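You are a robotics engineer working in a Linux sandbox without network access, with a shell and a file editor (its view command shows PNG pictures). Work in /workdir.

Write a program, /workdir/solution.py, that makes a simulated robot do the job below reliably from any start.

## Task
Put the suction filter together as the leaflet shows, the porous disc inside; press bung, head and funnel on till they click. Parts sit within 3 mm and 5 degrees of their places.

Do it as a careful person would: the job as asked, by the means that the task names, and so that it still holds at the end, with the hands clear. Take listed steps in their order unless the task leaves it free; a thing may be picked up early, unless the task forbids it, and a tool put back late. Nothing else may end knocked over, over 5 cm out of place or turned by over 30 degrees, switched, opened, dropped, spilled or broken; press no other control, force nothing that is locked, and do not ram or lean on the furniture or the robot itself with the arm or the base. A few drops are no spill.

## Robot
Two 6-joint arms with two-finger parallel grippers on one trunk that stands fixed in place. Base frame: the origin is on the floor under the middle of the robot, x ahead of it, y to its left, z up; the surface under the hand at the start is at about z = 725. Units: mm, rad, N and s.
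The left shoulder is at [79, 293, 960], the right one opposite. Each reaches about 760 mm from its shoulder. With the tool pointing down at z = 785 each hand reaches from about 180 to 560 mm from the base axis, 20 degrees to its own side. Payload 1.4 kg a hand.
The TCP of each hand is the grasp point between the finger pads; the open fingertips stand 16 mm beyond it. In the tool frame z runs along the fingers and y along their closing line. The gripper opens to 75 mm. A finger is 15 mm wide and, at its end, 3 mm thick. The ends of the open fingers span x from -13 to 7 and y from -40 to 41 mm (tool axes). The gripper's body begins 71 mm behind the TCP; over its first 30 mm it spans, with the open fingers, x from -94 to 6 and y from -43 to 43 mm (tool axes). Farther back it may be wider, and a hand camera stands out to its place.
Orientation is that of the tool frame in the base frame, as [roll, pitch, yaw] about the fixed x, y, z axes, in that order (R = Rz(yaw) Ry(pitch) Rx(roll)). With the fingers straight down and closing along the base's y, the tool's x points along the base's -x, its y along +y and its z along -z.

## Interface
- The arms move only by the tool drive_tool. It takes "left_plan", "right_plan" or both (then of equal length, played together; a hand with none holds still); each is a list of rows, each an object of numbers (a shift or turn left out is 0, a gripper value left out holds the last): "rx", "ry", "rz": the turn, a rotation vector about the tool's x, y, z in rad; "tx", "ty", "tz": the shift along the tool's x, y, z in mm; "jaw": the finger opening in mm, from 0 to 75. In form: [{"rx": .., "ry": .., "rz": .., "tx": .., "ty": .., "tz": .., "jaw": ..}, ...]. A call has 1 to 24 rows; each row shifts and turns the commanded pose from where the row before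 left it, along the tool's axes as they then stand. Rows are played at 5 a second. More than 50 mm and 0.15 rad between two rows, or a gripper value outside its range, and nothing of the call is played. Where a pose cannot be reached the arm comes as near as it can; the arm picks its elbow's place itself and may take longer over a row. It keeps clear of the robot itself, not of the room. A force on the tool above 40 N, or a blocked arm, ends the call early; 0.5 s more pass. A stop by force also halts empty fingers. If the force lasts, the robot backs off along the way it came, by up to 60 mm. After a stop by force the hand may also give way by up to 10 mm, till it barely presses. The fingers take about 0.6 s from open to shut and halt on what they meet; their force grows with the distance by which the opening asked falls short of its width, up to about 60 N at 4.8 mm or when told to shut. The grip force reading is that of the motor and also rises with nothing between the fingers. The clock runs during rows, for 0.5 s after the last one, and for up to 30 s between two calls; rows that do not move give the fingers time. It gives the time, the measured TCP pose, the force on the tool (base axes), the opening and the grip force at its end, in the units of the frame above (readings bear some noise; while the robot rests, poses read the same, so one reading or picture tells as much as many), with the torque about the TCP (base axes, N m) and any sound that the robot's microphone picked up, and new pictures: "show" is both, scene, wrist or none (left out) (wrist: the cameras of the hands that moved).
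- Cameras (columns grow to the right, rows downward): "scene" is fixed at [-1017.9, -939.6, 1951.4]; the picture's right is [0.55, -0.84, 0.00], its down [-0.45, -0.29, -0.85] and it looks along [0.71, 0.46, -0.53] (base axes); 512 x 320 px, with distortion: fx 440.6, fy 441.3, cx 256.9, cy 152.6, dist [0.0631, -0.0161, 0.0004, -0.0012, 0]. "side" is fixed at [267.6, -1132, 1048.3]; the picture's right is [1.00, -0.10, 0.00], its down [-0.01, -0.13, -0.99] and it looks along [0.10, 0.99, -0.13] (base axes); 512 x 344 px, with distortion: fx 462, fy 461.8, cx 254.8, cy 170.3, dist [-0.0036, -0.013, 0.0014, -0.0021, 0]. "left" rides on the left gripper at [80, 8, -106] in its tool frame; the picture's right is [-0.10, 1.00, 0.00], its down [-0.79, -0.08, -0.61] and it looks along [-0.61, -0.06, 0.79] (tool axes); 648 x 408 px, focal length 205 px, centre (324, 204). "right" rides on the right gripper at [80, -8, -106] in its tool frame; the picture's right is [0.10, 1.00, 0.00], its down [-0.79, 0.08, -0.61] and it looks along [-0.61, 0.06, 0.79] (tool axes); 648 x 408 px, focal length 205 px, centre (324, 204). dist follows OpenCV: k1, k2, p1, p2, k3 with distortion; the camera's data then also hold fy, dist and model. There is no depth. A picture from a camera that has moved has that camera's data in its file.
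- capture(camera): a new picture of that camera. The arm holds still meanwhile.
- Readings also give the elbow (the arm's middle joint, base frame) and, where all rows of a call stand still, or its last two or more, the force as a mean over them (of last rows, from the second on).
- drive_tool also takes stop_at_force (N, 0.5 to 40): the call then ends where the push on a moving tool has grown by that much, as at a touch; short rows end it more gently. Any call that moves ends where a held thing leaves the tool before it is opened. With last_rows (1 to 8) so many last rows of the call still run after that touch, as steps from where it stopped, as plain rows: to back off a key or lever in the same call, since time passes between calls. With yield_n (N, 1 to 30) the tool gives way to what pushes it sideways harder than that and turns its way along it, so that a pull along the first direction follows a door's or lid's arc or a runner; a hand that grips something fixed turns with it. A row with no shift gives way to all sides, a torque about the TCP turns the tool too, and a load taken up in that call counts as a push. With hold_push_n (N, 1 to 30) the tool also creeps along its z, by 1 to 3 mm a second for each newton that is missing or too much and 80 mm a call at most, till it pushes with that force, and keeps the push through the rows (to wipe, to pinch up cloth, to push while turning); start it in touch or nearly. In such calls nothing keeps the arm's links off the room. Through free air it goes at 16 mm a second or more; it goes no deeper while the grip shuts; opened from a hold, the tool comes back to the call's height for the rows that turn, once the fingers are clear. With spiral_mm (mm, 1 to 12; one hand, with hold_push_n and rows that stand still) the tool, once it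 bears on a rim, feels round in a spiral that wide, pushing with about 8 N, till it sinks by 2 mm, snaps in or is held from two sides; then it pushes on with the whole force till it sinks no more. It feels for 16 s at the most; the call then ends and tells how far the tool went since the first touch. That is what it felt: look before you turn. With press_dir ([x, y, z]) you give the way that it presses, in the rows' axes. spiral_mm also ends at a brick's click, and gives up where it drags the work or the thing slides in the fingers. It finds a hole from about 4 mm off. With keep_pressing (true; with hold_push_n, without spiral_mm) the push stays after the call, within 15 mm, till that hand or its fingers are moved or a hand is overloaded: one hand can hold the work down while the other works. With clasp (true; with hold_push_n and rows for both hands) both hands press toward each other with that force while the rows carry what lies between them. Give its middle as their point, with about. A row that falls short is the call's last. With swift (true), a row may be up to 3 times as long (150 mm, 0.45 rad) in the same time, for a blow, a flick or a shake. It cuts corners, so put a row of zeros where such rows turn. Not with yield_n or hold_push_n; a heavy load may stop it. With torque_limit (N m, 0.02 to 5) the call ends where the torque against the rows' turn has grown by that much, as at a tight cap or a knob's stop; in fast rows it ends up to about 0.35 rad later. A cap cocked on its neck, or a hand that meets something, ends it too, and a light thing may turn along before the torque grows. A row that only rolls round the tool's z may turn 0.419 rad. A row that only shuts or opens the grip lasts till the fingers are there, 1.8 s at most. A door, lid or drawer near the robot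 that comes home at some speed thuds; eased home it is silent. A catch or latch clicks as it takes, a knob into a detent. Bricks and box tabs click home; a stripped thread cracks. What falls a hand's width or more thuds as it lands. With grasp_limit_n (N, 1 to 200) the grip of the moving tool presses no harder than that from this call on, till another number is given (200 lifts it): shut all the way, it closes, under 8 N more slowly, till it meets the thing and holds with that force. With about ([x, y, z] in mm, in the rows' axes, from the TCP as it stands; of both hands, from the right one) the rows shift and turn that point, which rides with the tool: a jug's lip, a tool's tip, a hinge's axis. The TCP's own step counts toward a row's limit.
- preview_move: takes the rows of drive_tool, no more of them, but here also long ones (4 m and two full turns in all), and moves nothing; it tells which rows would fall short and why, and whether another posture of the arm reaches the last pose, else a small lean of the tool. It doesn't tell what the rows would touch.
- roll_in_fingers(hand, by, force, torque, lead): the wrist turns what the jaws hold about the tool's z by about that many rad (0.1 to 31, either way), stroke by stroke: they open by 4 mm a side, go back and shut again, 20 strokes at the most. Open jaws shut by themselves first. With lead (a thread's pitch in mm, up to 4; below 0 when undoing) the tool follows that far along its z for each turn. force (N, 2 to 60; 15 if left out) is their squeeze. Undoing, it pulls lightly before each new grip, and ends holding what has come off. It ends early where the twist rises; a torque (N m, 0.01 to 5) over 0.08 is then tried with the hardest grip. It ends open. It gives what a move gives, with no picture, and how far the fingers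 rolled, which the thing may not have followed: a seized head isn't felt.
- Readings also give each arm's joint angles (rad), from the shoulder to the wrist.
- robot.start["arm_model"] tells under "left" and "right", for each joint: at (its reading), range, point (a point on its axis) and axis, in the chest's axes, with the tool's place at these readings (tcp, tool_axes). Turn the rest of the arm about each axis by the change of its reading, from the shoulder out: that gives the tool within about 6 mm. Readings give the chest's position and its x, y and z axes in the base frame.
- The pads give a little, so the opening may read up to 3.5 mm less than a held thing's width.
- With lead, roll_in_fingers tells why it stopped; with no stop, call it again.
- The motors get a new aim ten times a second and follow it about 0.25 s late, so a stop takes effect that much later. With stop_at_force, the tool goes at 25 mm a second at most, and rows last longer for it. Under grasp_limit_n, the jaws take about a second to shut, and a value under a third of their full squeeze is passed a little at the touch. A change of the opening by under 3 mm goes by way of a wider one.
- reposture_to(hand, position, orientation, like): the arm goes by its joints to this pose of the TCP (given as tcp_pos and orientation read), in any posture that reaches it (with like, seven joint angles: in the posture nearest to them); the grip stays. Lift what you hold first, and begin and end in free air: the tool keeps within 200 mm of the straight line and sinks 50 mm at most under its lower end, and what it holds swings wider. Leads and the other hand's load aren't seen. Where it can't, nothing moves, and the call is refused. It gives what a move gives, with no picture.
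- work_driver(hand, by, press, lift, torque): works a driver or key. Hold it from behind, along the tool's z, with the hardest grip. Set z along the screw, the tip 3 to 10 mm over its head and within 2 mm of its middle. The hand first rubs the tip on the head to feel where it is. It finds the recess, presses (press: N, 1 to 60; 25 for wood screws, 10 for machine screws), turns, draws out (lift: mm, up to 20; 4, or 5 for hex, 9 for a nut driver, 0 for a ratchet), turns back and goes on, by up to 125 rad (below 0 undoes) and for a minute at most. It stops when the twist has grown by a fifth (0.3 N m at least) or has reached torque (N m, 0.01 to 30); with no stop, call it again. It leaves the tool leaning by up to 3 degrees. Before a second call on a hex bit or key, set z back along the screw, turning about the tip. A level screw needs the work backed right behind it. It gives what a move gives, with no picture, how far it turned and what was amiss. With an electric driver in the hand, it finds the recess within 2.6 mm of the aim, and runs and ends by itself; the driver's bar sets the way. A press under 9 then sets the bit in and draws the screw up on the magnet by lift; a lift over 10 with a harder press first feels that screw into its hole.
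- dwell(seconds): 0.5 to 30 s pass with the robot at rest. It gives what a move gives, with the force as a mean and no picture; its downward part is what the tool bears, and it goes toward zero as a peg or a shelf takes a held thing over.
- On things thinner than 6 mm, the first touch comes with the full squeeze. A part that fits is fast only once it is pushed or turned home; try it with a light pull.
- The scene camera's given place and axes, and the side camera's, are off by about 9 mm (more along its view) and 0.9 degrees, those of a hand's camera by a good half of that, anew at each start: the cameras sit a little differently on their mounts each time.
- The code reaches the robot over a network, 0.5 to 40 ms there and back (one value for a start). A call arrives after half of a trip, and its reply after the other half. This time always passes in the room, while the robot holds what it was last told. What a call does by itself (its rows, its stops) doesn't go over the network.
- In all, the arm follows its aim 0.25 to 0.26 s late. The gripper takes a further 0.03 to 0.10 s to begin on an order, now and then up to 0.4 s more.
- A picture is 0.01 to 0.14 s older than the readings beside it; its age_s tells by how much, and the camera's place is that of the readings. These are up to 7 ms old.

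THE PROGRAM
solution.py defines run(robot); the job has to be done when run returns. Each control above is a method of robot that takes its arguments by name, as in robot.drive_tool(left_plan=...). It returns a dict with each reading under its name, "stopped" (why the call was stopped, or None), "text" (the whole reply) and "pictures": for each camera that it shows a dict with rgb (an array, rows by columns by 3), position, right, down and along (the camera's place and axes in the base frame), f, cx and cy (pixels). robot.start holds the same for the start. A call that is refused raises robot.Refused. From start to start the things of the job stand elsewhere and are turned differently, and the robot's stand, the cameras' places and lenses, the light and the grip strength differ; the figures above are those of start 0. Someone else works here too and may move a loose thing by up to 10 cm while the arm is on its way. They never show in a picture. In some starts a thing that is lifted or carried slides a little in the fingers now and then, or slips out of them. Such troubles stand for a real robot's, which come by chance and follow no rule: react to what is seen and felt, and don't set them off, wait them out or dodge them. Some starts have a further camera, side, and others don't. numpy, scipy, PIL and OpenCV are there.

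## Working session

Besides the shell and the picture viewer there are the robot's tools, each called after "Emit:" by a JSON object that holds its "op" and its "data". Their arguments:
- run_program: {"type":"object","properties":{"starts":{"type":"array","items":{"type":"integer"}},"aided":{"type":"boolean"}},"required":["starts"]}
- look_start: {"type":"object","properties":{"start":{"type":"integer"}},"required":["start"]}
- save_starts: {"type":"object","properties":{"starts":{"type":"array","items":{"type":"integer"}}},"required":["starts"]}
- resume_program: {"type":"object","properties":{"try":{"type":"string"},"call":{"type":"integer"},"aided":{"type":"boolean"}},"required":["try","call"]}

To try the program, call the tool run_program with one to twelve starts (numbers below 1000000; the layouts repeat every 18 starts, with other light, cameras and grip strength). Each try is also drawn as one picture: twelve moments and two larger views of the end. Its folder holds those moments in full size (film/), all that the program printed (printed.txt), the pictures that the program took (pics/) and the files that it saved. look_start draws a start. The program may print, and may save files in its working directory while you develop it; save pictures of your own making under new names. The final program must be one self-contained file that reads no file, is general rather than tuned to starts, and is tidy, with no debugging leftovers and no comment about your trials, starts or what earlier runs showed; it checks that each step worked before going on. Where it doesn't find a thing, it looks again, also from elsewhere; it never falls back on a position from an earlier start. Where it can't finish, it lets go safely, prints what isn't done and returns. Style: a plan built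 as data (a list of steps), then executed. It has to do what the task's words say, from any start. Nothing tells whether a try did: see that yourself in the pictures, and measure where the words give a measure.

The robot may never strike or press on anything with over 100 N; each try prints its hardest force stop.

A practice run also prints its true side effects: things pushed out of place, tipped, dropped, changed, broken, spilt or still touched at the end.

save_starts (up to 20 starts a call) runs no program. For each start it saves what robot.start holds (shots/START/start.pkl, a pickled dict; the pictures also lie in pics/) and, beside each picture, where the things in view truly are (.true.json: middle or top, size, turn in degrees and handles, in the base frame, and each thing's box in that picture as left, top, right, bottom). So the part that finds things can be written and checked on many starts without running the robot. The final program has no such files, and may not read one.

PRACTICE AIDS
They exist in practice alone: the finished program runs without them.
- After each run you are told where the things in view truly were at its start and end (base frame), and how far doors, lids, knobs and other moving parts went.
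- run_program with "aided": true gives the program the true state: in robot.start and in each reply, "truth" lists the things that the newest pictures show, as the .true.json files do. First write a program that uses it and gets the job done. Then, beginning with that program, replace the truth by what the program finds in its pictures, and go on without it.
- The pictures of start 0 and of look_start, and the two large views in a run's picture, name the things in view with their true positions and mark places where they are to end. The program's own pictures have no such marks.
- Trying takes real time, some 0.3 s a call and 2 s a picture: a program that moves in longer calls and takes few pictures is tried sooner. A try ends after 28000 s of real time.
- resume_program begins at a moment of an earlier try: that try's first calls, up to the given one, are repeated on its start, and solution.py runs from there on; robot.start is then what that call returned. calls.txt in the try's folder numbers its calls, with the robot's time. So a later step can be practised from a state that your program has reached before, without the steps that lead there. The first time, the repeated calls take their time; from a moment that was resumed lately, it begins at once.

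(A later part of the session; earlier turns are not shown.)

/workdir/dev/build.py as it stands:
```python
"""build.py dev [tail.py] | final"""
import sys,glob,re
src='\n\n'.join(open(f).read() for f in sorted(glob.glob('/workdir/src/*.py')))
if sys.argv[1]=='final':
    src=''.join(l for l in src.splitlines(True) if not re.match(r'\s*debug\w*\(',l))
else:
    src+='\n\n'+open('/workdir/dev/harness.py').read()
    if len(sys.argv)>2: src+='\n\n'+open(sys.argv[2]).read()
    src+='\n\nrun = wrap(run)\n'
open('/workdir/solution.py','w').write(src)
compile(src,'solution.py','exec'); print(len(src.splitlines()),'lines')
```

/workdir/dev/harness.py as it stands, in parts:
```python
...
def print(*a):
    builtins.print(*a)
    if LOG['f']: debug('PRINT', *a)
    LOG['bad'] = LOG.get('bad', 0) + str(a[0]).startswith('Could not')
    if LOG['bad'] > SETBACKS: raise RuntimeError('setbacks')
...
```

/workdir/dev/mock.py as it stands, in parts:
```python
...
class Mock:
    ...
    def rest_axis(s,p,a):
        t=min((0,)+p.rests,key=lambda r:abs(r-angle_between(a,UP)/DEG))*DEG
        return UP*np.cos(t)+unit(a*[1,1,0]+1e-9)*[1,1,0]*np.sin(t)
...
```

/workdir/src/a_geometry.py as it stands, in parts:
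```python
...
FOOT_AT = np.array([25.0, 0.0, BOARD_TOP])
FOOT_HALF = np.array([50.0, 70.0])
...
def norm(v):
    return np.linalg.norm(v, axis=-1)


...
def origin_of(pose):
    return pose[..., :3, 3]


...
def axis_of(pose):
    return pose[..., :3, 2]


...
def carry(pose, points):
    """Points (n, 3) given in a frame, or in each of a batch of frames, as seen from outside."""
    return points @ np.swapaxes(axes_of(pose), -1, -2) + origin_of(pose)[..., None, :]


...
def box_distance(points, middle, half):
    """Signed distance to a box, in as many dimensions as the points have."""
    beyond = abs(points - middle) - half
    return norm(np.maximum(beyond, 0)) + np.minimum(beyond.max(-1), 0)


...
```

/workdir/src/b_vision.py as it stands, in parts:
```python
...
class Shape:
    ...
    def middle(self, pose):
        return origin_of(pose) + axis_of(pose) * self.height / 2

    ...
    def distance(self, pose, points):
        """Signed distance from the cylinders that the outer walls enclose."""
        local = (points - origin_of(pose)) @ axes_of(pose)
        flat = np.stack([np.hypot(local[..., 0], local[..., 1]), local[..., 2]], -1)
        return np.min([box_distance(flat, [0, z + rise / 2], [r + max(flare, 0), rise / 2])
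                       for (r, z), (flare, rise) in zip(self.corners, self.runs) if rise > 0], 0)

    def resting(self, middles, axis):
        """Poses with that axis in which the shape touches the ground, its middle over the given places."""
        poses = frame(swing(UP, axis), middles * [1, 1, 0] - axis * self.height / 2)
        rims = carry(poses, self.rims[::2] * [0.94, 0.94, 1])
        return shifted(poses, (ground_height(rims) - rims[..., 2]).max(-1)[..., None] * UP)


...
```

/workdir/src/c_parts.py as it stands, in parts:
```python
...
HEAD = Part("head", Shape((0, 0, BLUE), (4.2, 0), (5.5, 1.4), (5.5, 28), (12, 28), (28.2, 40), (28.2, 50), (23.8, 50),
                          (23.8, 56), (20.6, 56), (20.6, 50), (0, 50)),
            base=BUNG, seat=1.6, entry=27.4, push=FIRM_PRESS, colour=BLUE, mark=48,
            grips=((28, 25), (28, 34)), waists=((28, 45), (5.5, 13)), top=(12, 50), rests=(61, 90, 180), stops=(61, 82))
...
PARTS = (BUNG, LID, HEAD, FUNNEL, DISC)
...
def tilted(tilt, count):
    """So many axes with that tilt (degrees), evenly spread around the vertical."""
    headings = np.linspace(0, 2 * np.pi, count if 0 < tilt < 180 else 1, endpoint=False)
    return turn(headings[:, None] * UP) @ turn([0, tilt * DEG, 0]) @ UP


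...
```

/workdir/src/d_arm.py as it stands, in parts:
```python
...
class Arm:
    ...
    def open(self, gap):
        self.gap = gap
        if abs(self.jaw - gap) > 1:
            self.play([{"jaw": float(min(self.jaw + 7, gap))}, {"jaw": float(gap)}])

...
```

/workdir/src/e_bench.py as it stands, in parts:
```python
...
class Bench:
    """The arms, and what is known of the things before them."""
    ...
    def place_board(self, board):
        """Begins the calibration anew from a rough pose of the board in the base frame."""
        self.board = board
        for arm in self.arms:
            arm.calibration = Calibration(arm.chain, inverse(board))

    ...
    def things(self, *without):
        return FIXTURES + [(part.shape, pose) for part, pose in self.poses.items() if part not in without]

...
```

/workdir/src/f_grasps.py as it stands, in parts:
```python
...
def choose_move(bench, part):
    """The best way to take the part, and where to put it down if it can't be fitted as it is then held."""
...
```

```bash
cd /workdir && cat dev/plan.py; sed -n 1,200p dev/mock.py | cut -c1-220 | head -60
```

```text
from mock import *
import builtins
def debug(*a): pass
import mock; mock.debug=debug
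rng=np.random.default_rng(1)
for name in sys.argv[1].split(','):
  part=globals()[name]
  for tilt in ([int(a) for a in sys.argv[2].split(',')] if len(sys.argv)>2 else part.rests):
    out=[]
    for n in range(0,18,int(sys.argv[3]) if len(sys.argv)>3 else 3):
        m=Mock(n); b=Bench(m); b.board=m.B
        for a in b.arms: a.calibration.base=inverse(m.B)
        b.poses=dict(m.P); p=part.base
        while p: b.poses[p]=p.place; p=p.base
        del b.poses[part]
        while True:
            c=np.array([rng.uniform(-150,60),rng.uniform(-200,200),20])
            if len(sys.argv)>4: c[0]=float(sys.argv[4])-m.B[0,3]
            if min(sh.distance(o,c) for sh,o in b.things())>42 and box_distance(c[:2],FOOT_AT[:2],FOOT_HALF)>35: break
        ax=tilted(tilt,12); b.poses[part]=part.shape.resting(c,ax[rng.integers(len(ax))]); t=time.process_time()
        try:
            mv=choose_move(b,part); r=('fit' if mv.stop is None else str(round(angle_between(axis_of(mv.stop),UP)/DEG)))+f'/w{mv.width:.0f}/s{angle_between(axis_of(mv.tool),-UP)/DEG:.0f}'
        except Setback: r=f'NONE{(c+origin_of(m.B))[:2].round()}'
        out.append(f'{r}({time.process_time()-t:.0f}s)')
    builtins.print(name,tilt,*out,flush=True)
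"""mock.py SEED [p_drop] [p_slide]: crude stand-in for the robot, for logic tests only"""
import os; os.environ['OMP_NUM_THREADS']='1'; os.environ['OPENBLAS_NUM_THREADS']='1'
import glob,pickle,json,sys
for f in sorted(glob.glob('/workdir/src/*.py'))+['/workdir/dev/harness.py']: exec(compile(open(f).read(),f,'exec'))
BUDGET=1000; SETBACKS=12
class Mock:
    class Refused(Exception): pass
    def __init__(s,n,drop=0,slide=0):
        s.rng=np.random.default_rng(n); s.drop,s.slide=drop,slide; d=f'/workdir/shots/{n%36}'
        st=s.st=pickle.load(open(d+'/start.pkl','rb')); T={}
        for m in (n%18,n%18+18):
            for f in glob.glob(f'/workdir/shots/{m}/pics/*.true.json'):
                j=json.load(open(f)); j=j['things'] if isinstance(j,dict) else j
                for t in j: T[t['name']]=t
        b=T['filter set board']['centre']; s.B=frame(origin=(b[0],b[1],725)); s.P={FOOT:frame(origin=FOOT_AT)}; s.fixed=[FOOT]; s.on=[FOOT]
        for p in PARTS:
            t=T.get(TN[p.name],{'centre':[b[0]-70,b[1]-60,0],'tilt':0}); c=np.array(t['centre'])-origin_of(s.B)
            s.P[p]=p.shape.resting(c,s.rest_axis(p,tilted(t.get('tilt',0),12)[-1 if t.get('tilt',0) in (0,180) else s.rng.integers(12)]))
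        s.H=('left','right'); s.ch={h:Chain(st['arm_model'][h],st['chest position']) for h in s.H}
        s.cmd={h:frame(Rotation.from_euler('xyz',st[h+'_orientation']).as_matrix(),st[h+'_tcp_pos']) for h in s.H}; s.read=dict(s.cmd)
        s.mount={h:inverse(s.cmd[h])@camera_pose(st['pictures'][h]) for h in s.H}; s.jaw={h:75. for h in s.H}; s.held={h:None for h in s.H}; s.F={h:0 for h in s.H}; s.t=0; s.heard=[]; s.hits=0
        s.start=dict(st,**s.reply(s.H))
    def rest_axis(s,p,a):
        t=min((0,)+p.rests,key=lambda r:abs(r-angle_between(a,UP)/DEG))*DEG
        return UP*np.cos(t)+unit(a*[1,1,0]+1e-9)*[1,1,0]*np.sin(t)
    def tool(s,h): return inverse(s.B)@s.read[h]
    def render(s,h):
        cam=s.tool(h)@s.mount[h]; e=origin_of(cam); u,v=np.meshgrid(np.arange(648),np.arange(408))
        R=unit(np.dstack([(u-323.5)/205,(v-203.5)/205,u*0+1]))@axes_of(cam).T; im=np.zeros((408,648,3),np.float32)+[190,185,178]; Z=np.full((408,648),np.inf)
        dn=R[...,2]<-1e-3; im[~dn]=[20,90,150]
        for z in (0,4,8):
            q=e+R*((z-e[2])/np.minimum(R[...,2],-1e-3))[...,None]; im[dn&(abs(q[...,:2])<BOARD_HALF).all(-1)]=[55,120,90]
        for z in (8,15,22):
            q=e+R*((z-e[2])/np.minimum(R[...,2],-1e-3))[...,None]; im[dn&(abs(q[...,:2]-FOOT_AT[:2])<FOOT_HALF).all(-1)]=[110,108,112]
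        C=np.array([[170,45,35],[25,75,160],[210,165,20],[205,190,150],[215,213,210],[170,170,175],[0,0,0],[25,50,100]])
        for sh,p in FIXTURES+[(k.shape,p) for k,p in s.P.items()]:
            c=sh.middle(p)-e; m=R@unit(c)>np.cos(np.arcsin(min(1,np.hypot(sh.radius,sh.height/2)/norm(c))))
            if not m.any(): continue
            le=(e-origin_of(p))@axes_of(p); lr=R[m]@axes_of(p); d,col=sh.cast(le,lr); ok=d<Z[m]; q=le+lr[ok]*d[ok,None]
            flat=abs(q[:,2:]-sh.corners[:,1]).min(1)<.01; inw=dot(q[:,:2],lr[ok,:2])>0
            idx=tuple(a[ok] for a in np.nonzero(m)); Z[idx]=d[ok]; im[idx]=C[col[ok]]*np.where(flat,1,np.where(inw,.5,.7))[:,None]
        sd=1 if h=='left' else -1
        for o,g in zip(FINGER_OUTLINES,(1,-1)):
            l=((o+[0,g*(s.jaw[h]-75)/2,0])*[1,sd,1]-origin_of(s.mount[h]))@axes_of(s.mount[h]); k=np.zeros((408,648),np.uint8)
            cv2.fillPoly(k,[((l[:,:2]/l[:,2:]*205+[323.5,203.5])*16).round().astype(np.int32)],1,8,4); im[(k>0)&(Z>260)]=35
        im=cv2.GaussianBlur(im,(0,0),.8)+s.rng.normal(0,1.5,im.shape); c=s.read[h]@s.mount[h]
        return dict(rgb=np.clip(im,0,255).astype(np.uint8),position=origin_of(c),right=c[:3,0],down=c[:3,1],along=c[:3,2],f=205,cx=324,cy=204)
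    def reply(s,show=(),stopped=None,text=''):
        r=dict(time=s.t,stopped=stopped,text=text,pictures={h:s.render(h) for h in show})
        for h in s.H: r.update({h+'_tcp_pos':origin_of(s.read[h]),h+'_orientation':Rotation.from_matrix(axes_of(s.read[h])).as_euler('xyz'),h+'_grip_width':s.jaw[h],h+'_grip_force':0,h+'_wrist_force':[0,0,s.F[h]],h+'_ft_
        if s.heard: r['heard']=', '.join(s.heard); r['text']+='heard: '+r['heard']; s.heard=[]
        r['truth']=[dict(name=TN[k.name],centre=k.shape.middle(s.B@p).round(1),tilt=round(angle_between(axis_of(p),UP)/DEG)) for k,p in s.P.items()]+[dict(name='filter set board',centre=origin_of(s.B))]
        return r
    def seat(s,p): return s.P[p.base]@frame(origin=p.seat*UP)
    def release(s,h,fall=False):
        p,_=s.held[h]; s.held[h]=None; q=s.P[p]
        if not fall and p.base in s.on and norm(origin_of(q-s.seat(p))[:2])<3: s.P[p]=shifted(s.seat(p),UP*(p.clicks and p not in s.fixed)); s.on.append(p); return
        c=p.shape.middle(q); a=axis_of(q)
        while fall:
            c=p.shape.middle(q)+s.rng.normal(0,40,3); a=unit(s.rng.normal(0,1,3)+UP*.7); c[2]=20
```

```bash
cd /workdir && python - <<'EOF'
import re,glob,numpy as np
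for f in sorted(glob.glob('runs/0[123]*/out.txt')):
    last={}; pend=None
    for l in open(f):
        m=re.search(r'found (\w+) \[(.*?)\] tilt (\S+)',l)
        if m:
            p=np.array(m[2].split(),float)
            if pend==m[1] and m[1] in last: print(f[5:-8],m[1],last[m[1]][0].round(),last[m[1]][1],'->',p.round(),m[3],round(np.linalg.norm((p-last[m[1]][0])[:2]))); pend=None
            last[m[1]]=(p,m[3])
        m=re.search(r'The (\w+) is no longer',l)
        if m: pend=m[1]
EOF
cat > dev/plan2.py <<'EOF'
from mock import *
import builtins,mock
mock.debug=lambda *a:None
Bench.look_at=lambda *a:None
k=int(sys.argv[1]); rng=np.random.default_rng(k); tot=bad=0
for n in range(k,18,2):
  m=Mock(n)
  for part in PARTS:
    for rep in range(int(sys.argv[2])):
        b=Bench(m); b.place_board(m.B); b.poses=dict(m.P); p=part.base
        while p: b.poses[p]=p.place; p=p.base
        q=b.poses.pop(part)
        for _ in range(100):
            a=rng.uniform(0,7); c=part.shape.middle(q)+rng.uniform(40,100)*np.array([np.cos(a),np.sin(a),0]); c[2]=20
            if min(sh.distance(o,c) for sh,o in b.things())>part.shape.radius+8 and box_distance(c[:2],FOOT_AT[:2],FOOT_HALF)>part.shape.radius+5 and c[0]+m.B[0,3]>195 and c[0]<175: break
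        ax=m.rest_axis(part,axis_of(q))
        if part is HEAD: ax=tilted(61,12)[rng.integers(12)]
        b.poses[part]=part.shape.resting(c,ax); tot+=1
        try: choose_move(b,part)
        except Setback: bad+=1; builtins.print(n,part.name,c[:2].round(),(c+origin_of(m.B))[:2].round(),ax.round(2),'gap',round(min(sh.distance(o,c) for sh,o in b.things())-part.shape.radius),round(box_distance(c[:2],FOOT_AT[:2],FOOT_HALF)-part.shape.radius),flush=True)
builtins.print(bad,tot)
EOF
cd dev; (timeout 560 python plan2.py 0 3 > /tmp/p0.txt &  timeout 560 python plan2.py 1 3 > /tmp/p1.txt; wait); cat /tmp/p0.txt /tmp/p1.txt
```

```text
010_start13 bung [ 78. 227.  23.] 0.3 -> [ 11. 192.  24.] 0.7 75
016_start1 bung [-77. 158.  24.] 0.5 -> [-52. 218.  23.] 0.3 65
017_start16 bung [-67. -26.  24.] 1.3 -> [ -48. -119.   23.] 0.5 95
019_start16 disc [-135.  154.   11.] 10.9 -> [  55. -417.    9.] 24.0 602
020_start5 bung [148. 231.  23.] 95.8 -> [146. 227.  18.] 67.9 4
022_start11 disc [130. 141.  12.] 13.4 -> [-126. -399.   11.] 10.8 598
022_start3 bung [ 20. 115.  24.] 1.2 -> [-39. 148.  23.] 0.2 68
023_start16 funnel [ 29. 194.  46.] 0.4 -> [ 11. 134.  45.] 1.0 63
023_start2 lid [ 273. -106.   19.] 25.0 -> [ 26.   0. 183.] 0.3 268
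024_start14 lid [ -56. -202.   23.] 1.7 -> [  -9. -175.   22.] 1.8 54
024_start17 lid [   0. -278.   13.] 12.2 -> [  -1. -268.   19.] 12.6 11
024_start9 lid [-138. -195.   18.] 11.1 -> [-183. -156.   13.] 0.8 60
027_start44 head [-146. -239.   29.] 0.6 -> [-165. -170.   28.] 179.6 71
028_start56 bung [ 97. 297.  15.] 0.1 -> [169. 330.  15.] 0.3 79
028_start59 head [  71. -202.   37.] 0.2 -> [ -21. -201.   27.] 59.5 92
028_start67 bung [ 77. 227.  23.] 0.1 -> [ -1. 212.  24.] 0.4 79
030_start64 lid [ -50. -131.   23.] 1.0 -> [ -41. -182.   22.] 1.0 52
031_start1008 head [ 105. -183.   37.] 0.2 -> [  32. -175.   26.] 60.5 73
031_start1011 bung [ 20. 115.  24.] 1.3 -> [  4. 203.  22.] 0.9 90
031_start1012 head [  49. -187.   37.] 0.2 -> [ -35. -160.   27.] 60.6 88
031_start1013 disc [-75.  59.  15.] 0.9 -> [-62.  86.  14.] 0.8 30
031_start1020 head [  -7. -262.   29.] 0.2 -> [   8. -342.   19.] 60.4 81
031_start1020 head [  97. -398.   26.] 91.8 -> [  98. -389.   27.] 83.9 9
0 135
0 135
```

```bash
cd /workdir/dev && python - <<'EOF'
s=open('plan2.py').read()
a=s.index("        for _ in range(100):"); b=s.index("        b.poses[part]=part.shape.resting(c,ax)")
s=s[:a]+'''        for _ in range(300):
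            c=part.shape.middle(q); c=c+(FOOT_AT-c)*rng.uniform(0,1)+rng.normal(0,50,3); c[2]=20
            ax=tilted(rng.choice((0,)+part.rests),12); ax=ax[rng.integers(len(ax))]; P=part.shape.resting(c,ax); R=carry(P,part.shape.rims)
            if min(min(sh.distance(o,R).min(),part.shape.distance(P,carry(o,sh.rims)).min()) for sh,o in b.things())>0 and (box_distance(R[:,:2],FOOT_AT[:2],FOOT_HALF).min()>0 or box_distance(c[:2],FOOT_AT[:2],FOOT_HALF)<0) and c[0]+m.B[0,3]>185 and c[0]<175 and R[:,1].min()>-402: break
'''+s[b:]
open('plan3.py','w').write(s)
EOF
(timeout 570 python plan3.py 0 3 > /tmp/p0.txt &  timeout 570 python plan3.py 1 3 > /tmp/p1.txt; wait); cat /tmp/p0.txt /tmp/p1.txt
```

```text
0 135
13 bung [ 69. 103.] [499.  93.] [-0.   -0.93  0.37] gap 4 11
1 135
```

```bash
cd /workdir && python dev/build.py dev
```

```text
1807 lines
```

Emit:
{"op": "run_program", "data": {"starts": [1015,1018,1022,1023,1024,1025,2000,2001,2003,2006,2007,2010]}}

```text
start 1015: the program ran to its end; ended at 541 s after 330 calls; force stops 0; side effects: none; picture: runs/034_start1015/film.png
truly, at the start (base frame, mm): porous disc middle [340.0, 194.0, 739.0], turned -103.0 degrees; funnel lid middle [301.0, 49.0, 744.0], turned -63.0 degrees; rubber bung middle [574.0, 196.0, 744.0], turned 126.0 degrees; filter head middle [352.0, -203.0, 761.0], turned 9.0 degrees; filter funnel middle [357.0, 314.0, 767.0], turned -33.0 degrees; suction foot middle [457.0, 40.0, 762.0], turned -90.0 degrees; filter set board middle [430.0, 40.0, 743.0], turned -90.0 degrees; suction filter leaflet middle [737.0, 46.0, 858.0], turned -98.0 degrees
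truly, at the end (base frame, mm): porous disc middle [455.0, 40.0, 832.0], turned -139.0 degrees; funnel lid middle [454.0, 41.0, 908.0], turned -17.0 degrees; rubber bung middle [455.0, 40.0, 790.0], turned 171.0 degrees; filter head middle [456.0, 40.0, 804.0], turned 9.0 degrees; filter funnel middle [455.0, 41.0, 864.0], turned -109.0 degrees; folded teal t-shirt middle [424.0, -519.0, 754.0], turned -89.0 degrees; folded teal t-shirt middle [441.0, -514.0, 734.0], turned -91.0 degrees
Could not lay the disc into the head this time: the left arm was stopped (stopped in row 10 (left hand): the held thing left the tool; the commanded pose is now the measured one).
The suction filter is put together.

start 1018: the program ran to its end; ended at 379 s after 225 calls; force stops 0; side effects: none; picture: runs/034_start1018/film.png
truly, at the start (base frame, mm): porous disc middle [389.0, 355.0, 735.0], turned 149.0 degrees; funnel lid middle [431.0, -41.0, 747.0], turned 69.0 degrees; rubber bung middle [336.0, 224.0, 744.0], turned 102.0 degrees; filter head middle [331.0, -156.0, 753.0], turned -64.0 degrees; filter funnel middle [511.0, 324.0, 770.0], turned 107.0 degrees; filter set board middle [480.0, 90.0, 743.0], turned -90.0 degrees; suction foot middle [507.0, 90.0, 762.0], turned -90.0 degrees
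truly, at the end (base frame, mm): porous disc middle [506.0, 91.0, 832.0], turned 69.0 degrees; funnel lid middle [506.0, 91.0, 908.0], turned 88.0 degrees; rubber bung middle [505.0, 90.0, 790.0], turned 10.0 degrees; filter head middle [506.0, 90.0, 804.0], turned -34.0 degrees; filter funnel middle [506.0, 91.0, 864.0], turned 86.0 degrees; folded teal t-shirt middle [474.0, -469.0, 754.0], turned -89.0 degrees; folded teal t-shirt middle [491.0, -464.0, 734.0], turned -91.0 degrees
The suction filter is put together.

start 1022: the program ran to its end; ended at 403 s after 255 calls; force stops 0; side effects: none; picture: runs/034_start1022/film.png
truly, at the start (base frame, mm): porous disc middle [321.0, 113.0, 739.0], turned 100.0 degrees; funnel lid middle [375.0, -312.0, 747.0], turned 14.0 degrees; rubber bung middle [395.0, 132.0, 747.0], turned 132.0 degrees; filter head middle [469.0, 83.0, 761.0], turned 174.0 degrees; filter funnel middle [318.0, -136.0, 770.0], turned -85.0 degrees; suction foot middle [457.0, -110.0, 762.0], turned -90.0 degrees; filter set board middle [430.0, -110.0, 743.0], turned -90.0 degrees; suction filter leaflet middle [694.0, -133.0, 858.0], turned -84.0 degrees
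truly, at the end (base frame, mm): porous disc middle [456.0, -110.0, 832.0], turned 61.0 degrees; funnel lid middle [456.0, -110.0, 907.0], turned 35.0 degrees; rubber bung middle [455.0, -110.0, 790.0], turned 111.0 degrees; filter head middle [455.0, -110.0, 804.0], turned 155.0 degrees; filter funnel middle [456.0, -110.0, 864.0], turned -114.0 degrees; folded teal t-shirt middle [424.0, -669.0, 754.0], turned -89.0 degrees; folded teal t-shirt middle [441.0, -664.0, 734.0], turned -91.0 degrees; filter set board middle [430.0, -110.0, 743.0], turned -90.0 degrees; suction foot middle [457.0, -110.0, 762.0], turned -90.0 degrees
The suction filter is put together.

start 1023: the program ran to its end; ended at 442 s after 269 calls; force stops 0; side effects: none; picture: runs/034_start1023/film.png
truly, at the start (base frame, mm): porous disc middle [446.0, 183.0, 739.0], turned 177.0 degrees; funnel lid middle [334.0, -184.0, 747.0], turned 66.0 degrees; rubber bung middle [493.0, -28.0, 747.0], turned 180.0 degrees; filter head middle [273.0, -304.0, 761.0], turned -155.0 degrees; filter funnel middle [243.0, -61.0, 767.0], turned 82.0 degrees; suction foot middle [407.0, -60.0, 762.0], turned -90.0 degrees; filter set board middle [380.0, -60.0, 743.0], turned -90.0 degrees; suction filter leaflet middle [677.0, -110.0, 858.0], turned -89.0 degrees; folded teal t-shirt middle [374.0, -619.0, 754.0], turned -89.0 degrees; folded teal t-shirt middle [391.0, -614.0, 734.0], turned -91.0 degrees
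truly, at the end (base frame, mm): porous disc middle [405.0, -60.0, 832.0], turned 148.0 degrees; funnel lid middle [405.0, -60.0, 907.0], turned 67.0 degrees; rubber bung middle [405.0, -60.0, 790.0], turned -162.0 degrees; filter head middle [405.0, -60.0, 804.0], turned 176.0 degrees; filter funnel middle [405.0, -60.0, 864.0], turned -37.0 degrees; folded teal t-shirt middle [374.0, -619.0, 754.0], turned -89.0 degrees; folded teal t-shirt middle [391.0, -614.0, 734.0], turned -91.0 degrees; suction foot middle [407.0, -60.0, 762.0], turned -90.0 degrees; filter set board middle [380.0, -60.0, 743.0], turned -90.0 degrees
The suction filter is put together.

start 1024: the program ran to its end; ended at 477 s after 282 calls; force stops 0; side effects: none; picture: runs/034_start1024/film.png
truly, at the start (base frame, mm): porous disc middle [396.0, 94.0, 735.0], turned 117.0 degrees; funnel lid middle [389.0, -87.0, 739.0], turned -175.0 degrees; rubber bung middle [464.0, -86.0, 747.0], turned 9.0 degrees; filter head middle [377.0, -304.0, 753.0], turned 161.0 degrees; filter funnel middle [560.0, 134.0, 770.0], turned 47.0 degrees; filter set board middle [530.0, -60.0, 743.0], turned -90.0 degrees; suction foot middle [557.0, -60.0, 762.0], turned -90.0 degrees
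truly, at the end (base frame, mm): porous disc middle [556.0, -60.0, 832.0], turned 124.0 degrees; funnel lid middle [556.0, -60.0, 907.0], turned -165.0 degrees; rubber bung middle [555.0, -60.0, 790.0], turned 18.0 degrees; filter head middle [555.0, -60.0, 804.0], turned -85.0 degrees; filter funnel middle [556.0, -60.0, 864.0], turned 28.0 degrees; folded teal t-shirt middle [524.0, -619.0, 754.0], turned -89.0 degrees; folded teal t-shirt middle [541.0, -614.0, 734.0], turned -91.0 degrees
The head is no longer where it was.
Could not put the head into the bung this time: something has been moved.
The suction filter is put together.

start 1025: the program ran to its end; ended at 490 s after 290 calls; force stops 0; side effects: none; picture: runs/034_start1025/film.png
truly, at the start (base frame, mm): porous disc middle [517.0, -17.0, 731.0], turned -144.0 degrees; funnel lid middle [376.0, -270.0, 745.0], turned 96.0 degrees; rubber bung middle [229.0, 96.0, 746.0], turned -100.0 degrees; filter head middle [255.0, -74.0, 753.0], turned -134.0 degrees; filter funnel middle [450.0, 181.0, 770.0], turned 78.0 degrees; suction foot middle [407.0, -10.0, 762.0], turned -90.0 degrees; filter set board middle [380.0, -10.0, 743.0], turned -90.0 degrees; suction filter leaflet middle [651.0, 28.0, 858.0], turned -91.0 degrees
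truly, at the end (base frame, mm): porous disc middle [406.0, -10.0, 832.0], turned -124.0 degrees; funnel lid middle [406.0, -10.0, 907.0], turned 174.0 degrees; rubber bung middle [405.0, -10.0, 790.0], turned -10.0 degrees; filter head middle [406.0, -10.0, 804.0], turned 177.0 degrees; filter funnel middle [406.0, -10.0, 864.0], turned 57.0 degrees; folded teal t-shirt middle [374.0, -569.0, 754.0], turned -89.0 degrees; folded teal t-shirt middle [391.0, -564.0, 734.0], turned -91.0 degrees
The suction filter is put together.

start 2000: the program ran to its end; ended at 481 s after 293 calls; force stops 0; side effects: none; picture: runs/034_start2000/film.png
truly, at the start (base frame, mm): porous disc middle [226.0, 34.0, 731.0], turned -64.0 degrees; funnel lid middle [249.0, -237.0, 744.0], turned 54.0 degrees; rubber bung middle [477.0, 237.0, 739.0], turned -180.0 degrees; filter head middle [468.0, 83.0, 761.0], turned -137.0 degrees; filter funnel middle [274.0, -123.0, 770.0], turned 62.0 degrees; suction foot middle [407.0, -60.0, 762.0], turned -90.0 degrees; filter set board middle [380.0, -60.0, 743.0], turned -90.0 degrees; suction filter leaflet middle [665.0, 24.0, 858.0], turned -90.0 degrees
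truly, at the end (base frame, mm): funnel lid middle [406.0, -62.0, 908.0], turned 1.0 degrees; rubber bung middle [405.0, -60.0, 790.0], turned 148.0 degrees; filter head middle [405.0, -60.0, 804.0], turned -148.0 degrees; filter funnel middle [406.0, -61.0, 864.0], turned 33.0 degrees; folded teal t-shirt middle [374.0, -619.0, 754.0], turned -89.0 degrees; folded teal t-shirt middle [391.0, -614.0, 734.0], turned -91.0 degrees; suction foot middle [407.0, -60.0, 762.0], turned -90.0 degrees; filter set board middle [380.0, -60.0, 743.0], turned -90.0 degrees
Could not put the lid on the funnel this time: the right arm was stopped (stopped in row 7 (right hand): the held thing left the tool; the commanded pose is now the measured one).
The suction filter is put together.

start 2001: the program ran to its end; ended at 504 s after 314 calls; force stops 0; side effects: none; picture: runs/034_start2001/film.png
truly, at the start (base frame, mm): porous disc middle [233.0, 133.0, 731.0], turned 70.0 degrees; funnel lid middle [315.0, -282.0, 747.0], turned 150.0 degrees; rubber bung middle [400.0, 55.0, 747.0], turned 158.0 degrees; filter head middle [455.0, -230.0, 761.0], turned -164.0 degrees; filter funnel middle [226.0, -75.0, 762.0], turned 8.0 degrees; suction foot middle [407.0, -60.0, 762.0], turned -90.0 degrees; filter set board middle [380.0, -60.0, 743.0], turned -90.0 degrees; suction filter leaflet middle [658.0, -128.0, 858.0], turned -87.0 degrees
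truly, at the end (base frame, mm): porous disc middle [405.0, -60.0, 832.0], turned -171.0 degrees; funnel lid middle [406.0, -60.0, 907.0], turned 141.0 degrees; rubber bung middle [405.0, -60.0, 790.0], turned 143.0 degrees; filter head middle [405.0, -60.0, 804.0], turned -74.0 degrees; filter funnel middle [405.0, -60.0, 864.0], turned 168.0 degrees; folded teal t-shirt middle [374.0, -619.0, 754.0], turned -89.0 degrees; folded teal t-shirt middle [391.0, -614.0, 734.0], turned -91.0 degrees; suction foot middle [407.0, -60.0, 762.0], turned -90.0 degrees; filter set board middle [380.0, -60.0, 743.0], turned -90.0 degrees
The bung is no longer where it was.
Could not put the bung into the foot this time: something has been moved.
Could not lay the disc into the head this time: the disc does not sit right.
The suction filter is put together.

start 2003: the program ran to its end; ended at 470 s after 287 calls; force stops 0; side effects: none; picture: runs/034_start2003/film.png
truly, at the start (base frame, mm): porous disc middle [406.0, 99.0, 739.0], turned 175.0 degrees; funnel lid middle [387.0, -61.0, 747.0], turned 180.0 degrees; rubber bung middle [623.0, 268.0, 744.0], turned -80.0 degrees; filter head middle [551.0, -162.0, 761.0], turned 34.0 degrees; filter funnel middle [412.0, 250.0, 770.0], turned -13.0 degrees; folded teal t-shirt middle [474.0, -519.0, 754.0], turned -89.0 degrees; folded teal t-shirt middle [491.0, -514.0, 734.0], turned -91.0 degrees; suction foot middle [507.0, 40.0, 762.0], turned -90.0 degrees; filter set board middle [480.0, 40.0, 743.0], turned -90.0 degrees
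truly, at the end (base frame, mm): porous disc middle [506.0, 41.0, 833.0], turned -176.0 degrees; funnel lid middle [507.0, 42.0, 908.0], turned -161.0 degrees; rubber bung middle [505.0, 40.0, 790.0], turned -121.0 degrees; filter head middle [506.0, 41.0, 805.0], turned 25.0 degrees; filter funnel middle [507.0, 41.0, 864.0], turned -34.0 degrees; folded teal t-shirt middle [474.0, -519.0, 754.0], turned -89.0 degrees; folded teal t-shirt middle [491.0, -514.0, 734.0], turned -91.0 degrees
The suction filter is put together.

start 2006: the program ran to its end; ended at 424 s after 250 calls; force stops 0; side effects: none; picture: runs/034_start2006/film.png
truly, at the start (base frame, mm): porous disc middle [311.0, -17.0, 738.0], turned 105.0 degrees; funnel lid middle [441.0, -204.0, 747.0], turned -141.0 degrees; rubber bung middle [299.0, 127.0, 743.0], turned 156.0 degrees; filter head middle [284.0, -199.0, 753.0], turned -158.0 degrees; filter funnel middle [450.0, 329.0, 762.0], turned -64.0 degrees; suction foot middle [457.0, 40.0, 762.0], turned -90.0 degrees; filter set board middle [430.0, 40.0, 743.0], turned -90.0 degrees; suction filter leaflet middle [721.0, 106.0, 858.0], turned -100.0 degrees; folded teal t-shirt middle [424.0, -519.0, 754.0], turned -89.0 degrees
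truly, at the end (base frame, mm): porous disc middle [456.0, 40.0, 833.0], turned -144.0 degrees; funnel lid middle [456.0, 42.0, 908.0], turned -112.0 degrees; rubber bung middle [455.0, 40.0, 790.0], turned -164.0 degrees; filter head middle [456.0, 40.0, 805.0], turned 172.0 degrees; filter funnel middle [456.0, 41.0, 864.0], turned -95.0 degrees; folded teal t-shirt middle [424.0, -519.0, 754.0], turned -89.0 degrees; folded teal t-shirt middle [441.0, -514.0, 734.0], turned -91.0 degrees
The suction filter is put together.

start 2007: the program ran to its end; ended at 400 s after 246 calls; force stops 0; side effects: none; picture: runs/034_start2007/film.png
truly, at the start (base frame, mm): porous disc middle [363.0, 324.0, 731.0], turned 30.0 degrees; funnel lid middle [292.0, -155.0, 743.0], turned -31.0 degrees; rubber bung middle [316.0, -40.0, 747.0], turned 126.0 degrees; filter head middle [552.0, 79.0, 753.0], turned -92.0 degrees; filter funnel middle [508.0, 253.0, 770.0], turned 122.0 degrees; filter set board middle [430.0, 40.0, 743.0], turned -90.0 degrees; suction foot middle [457.0, 40.0, 762.0], turned -90.0 degrees; suction filter leaflet middle [713.0, 161.0, 858.0], turned -95.0 degrees
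truly, at the end (base frame, mm): porous disc middle [455.0, 40.0, 832.0], turned -49.0 degrees; funnel lid middle [455.0, 40.0, 907.0], turned 18.0 degrees; rubber bung middle [455.0, 40.0, 790.0], turned 155.0 degrees; filter head middle [455.0, 40.0, 804.0], turned -111.0 degrees; filter funnel middle [455.0, 40.0, 864.0], turned 102.0 degrees; folded teal t-shirt middle [424.0, -519.0, 754.0], turned -89.0 degrees; folded teal t-shirt middle [441.0, -514.0, 734.0], turned -91.0 degrees
The suction filter is put together.

start 2010: the program ran to its end; ended at 502 s after 305 calls; force stops 0; side effects: none; picture: runs/034_start2010/film.png
truly, at the start (base frame, mm): porous disc middle [294.0, 190.0, 731.0], turned 90.0 degrees; funnel lid middle [276.0, 75.0, 739.0], turned 113.0 degrees; rubber bung middle [330.0, 296.0, 747.0], turned -34.0 degrees; filter head middle [423.0, -172.0, 753.0], turned 61.0 degrees; filter funnel middle [521.0, 325.0, 770.0], turned 30.0 degrees; suction foot middle [457.0, 90.0, 762.0], turned -90.0 degrees; filter set board middle [430.0, 90.0, 743.0], turned -90.0 degrees
truly, at the end (base frame, mm): porous disc middle [455.0, 90.0, 832.0], turned -40.0 degrees; funnel lid middle [456.0, 91.0, 907.0], turned -124.0 degrees; rubber bung middle [455.0, 90.0, 790.0], turned -25.0 degrees; filter head middle [456.0, 90.0, 804.0], turned 81.0 degrees; filter funnel middle [456.0, 90.0, 864.0], turned 0.0 degrees; folded teal t-shirt middle [424.0, -469.0, 754.0], turned -89.0 degrees; folded teal t-shirt middle [441.0, -464.0, 734.0], turned -91.0 degrees; suction foot middle [457.0, 90.0, 762.0], turned -90.0 degrees; filter set board middle [430.0, 90.0, 743.0], turned -90.0 degrees
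Could not put the lid on the funnel this time: the left arm was stopped (stopped in row 14 (left hand): the held thing left the tool; the commanded pose is now the measured one).
The suction filter is put together.
```

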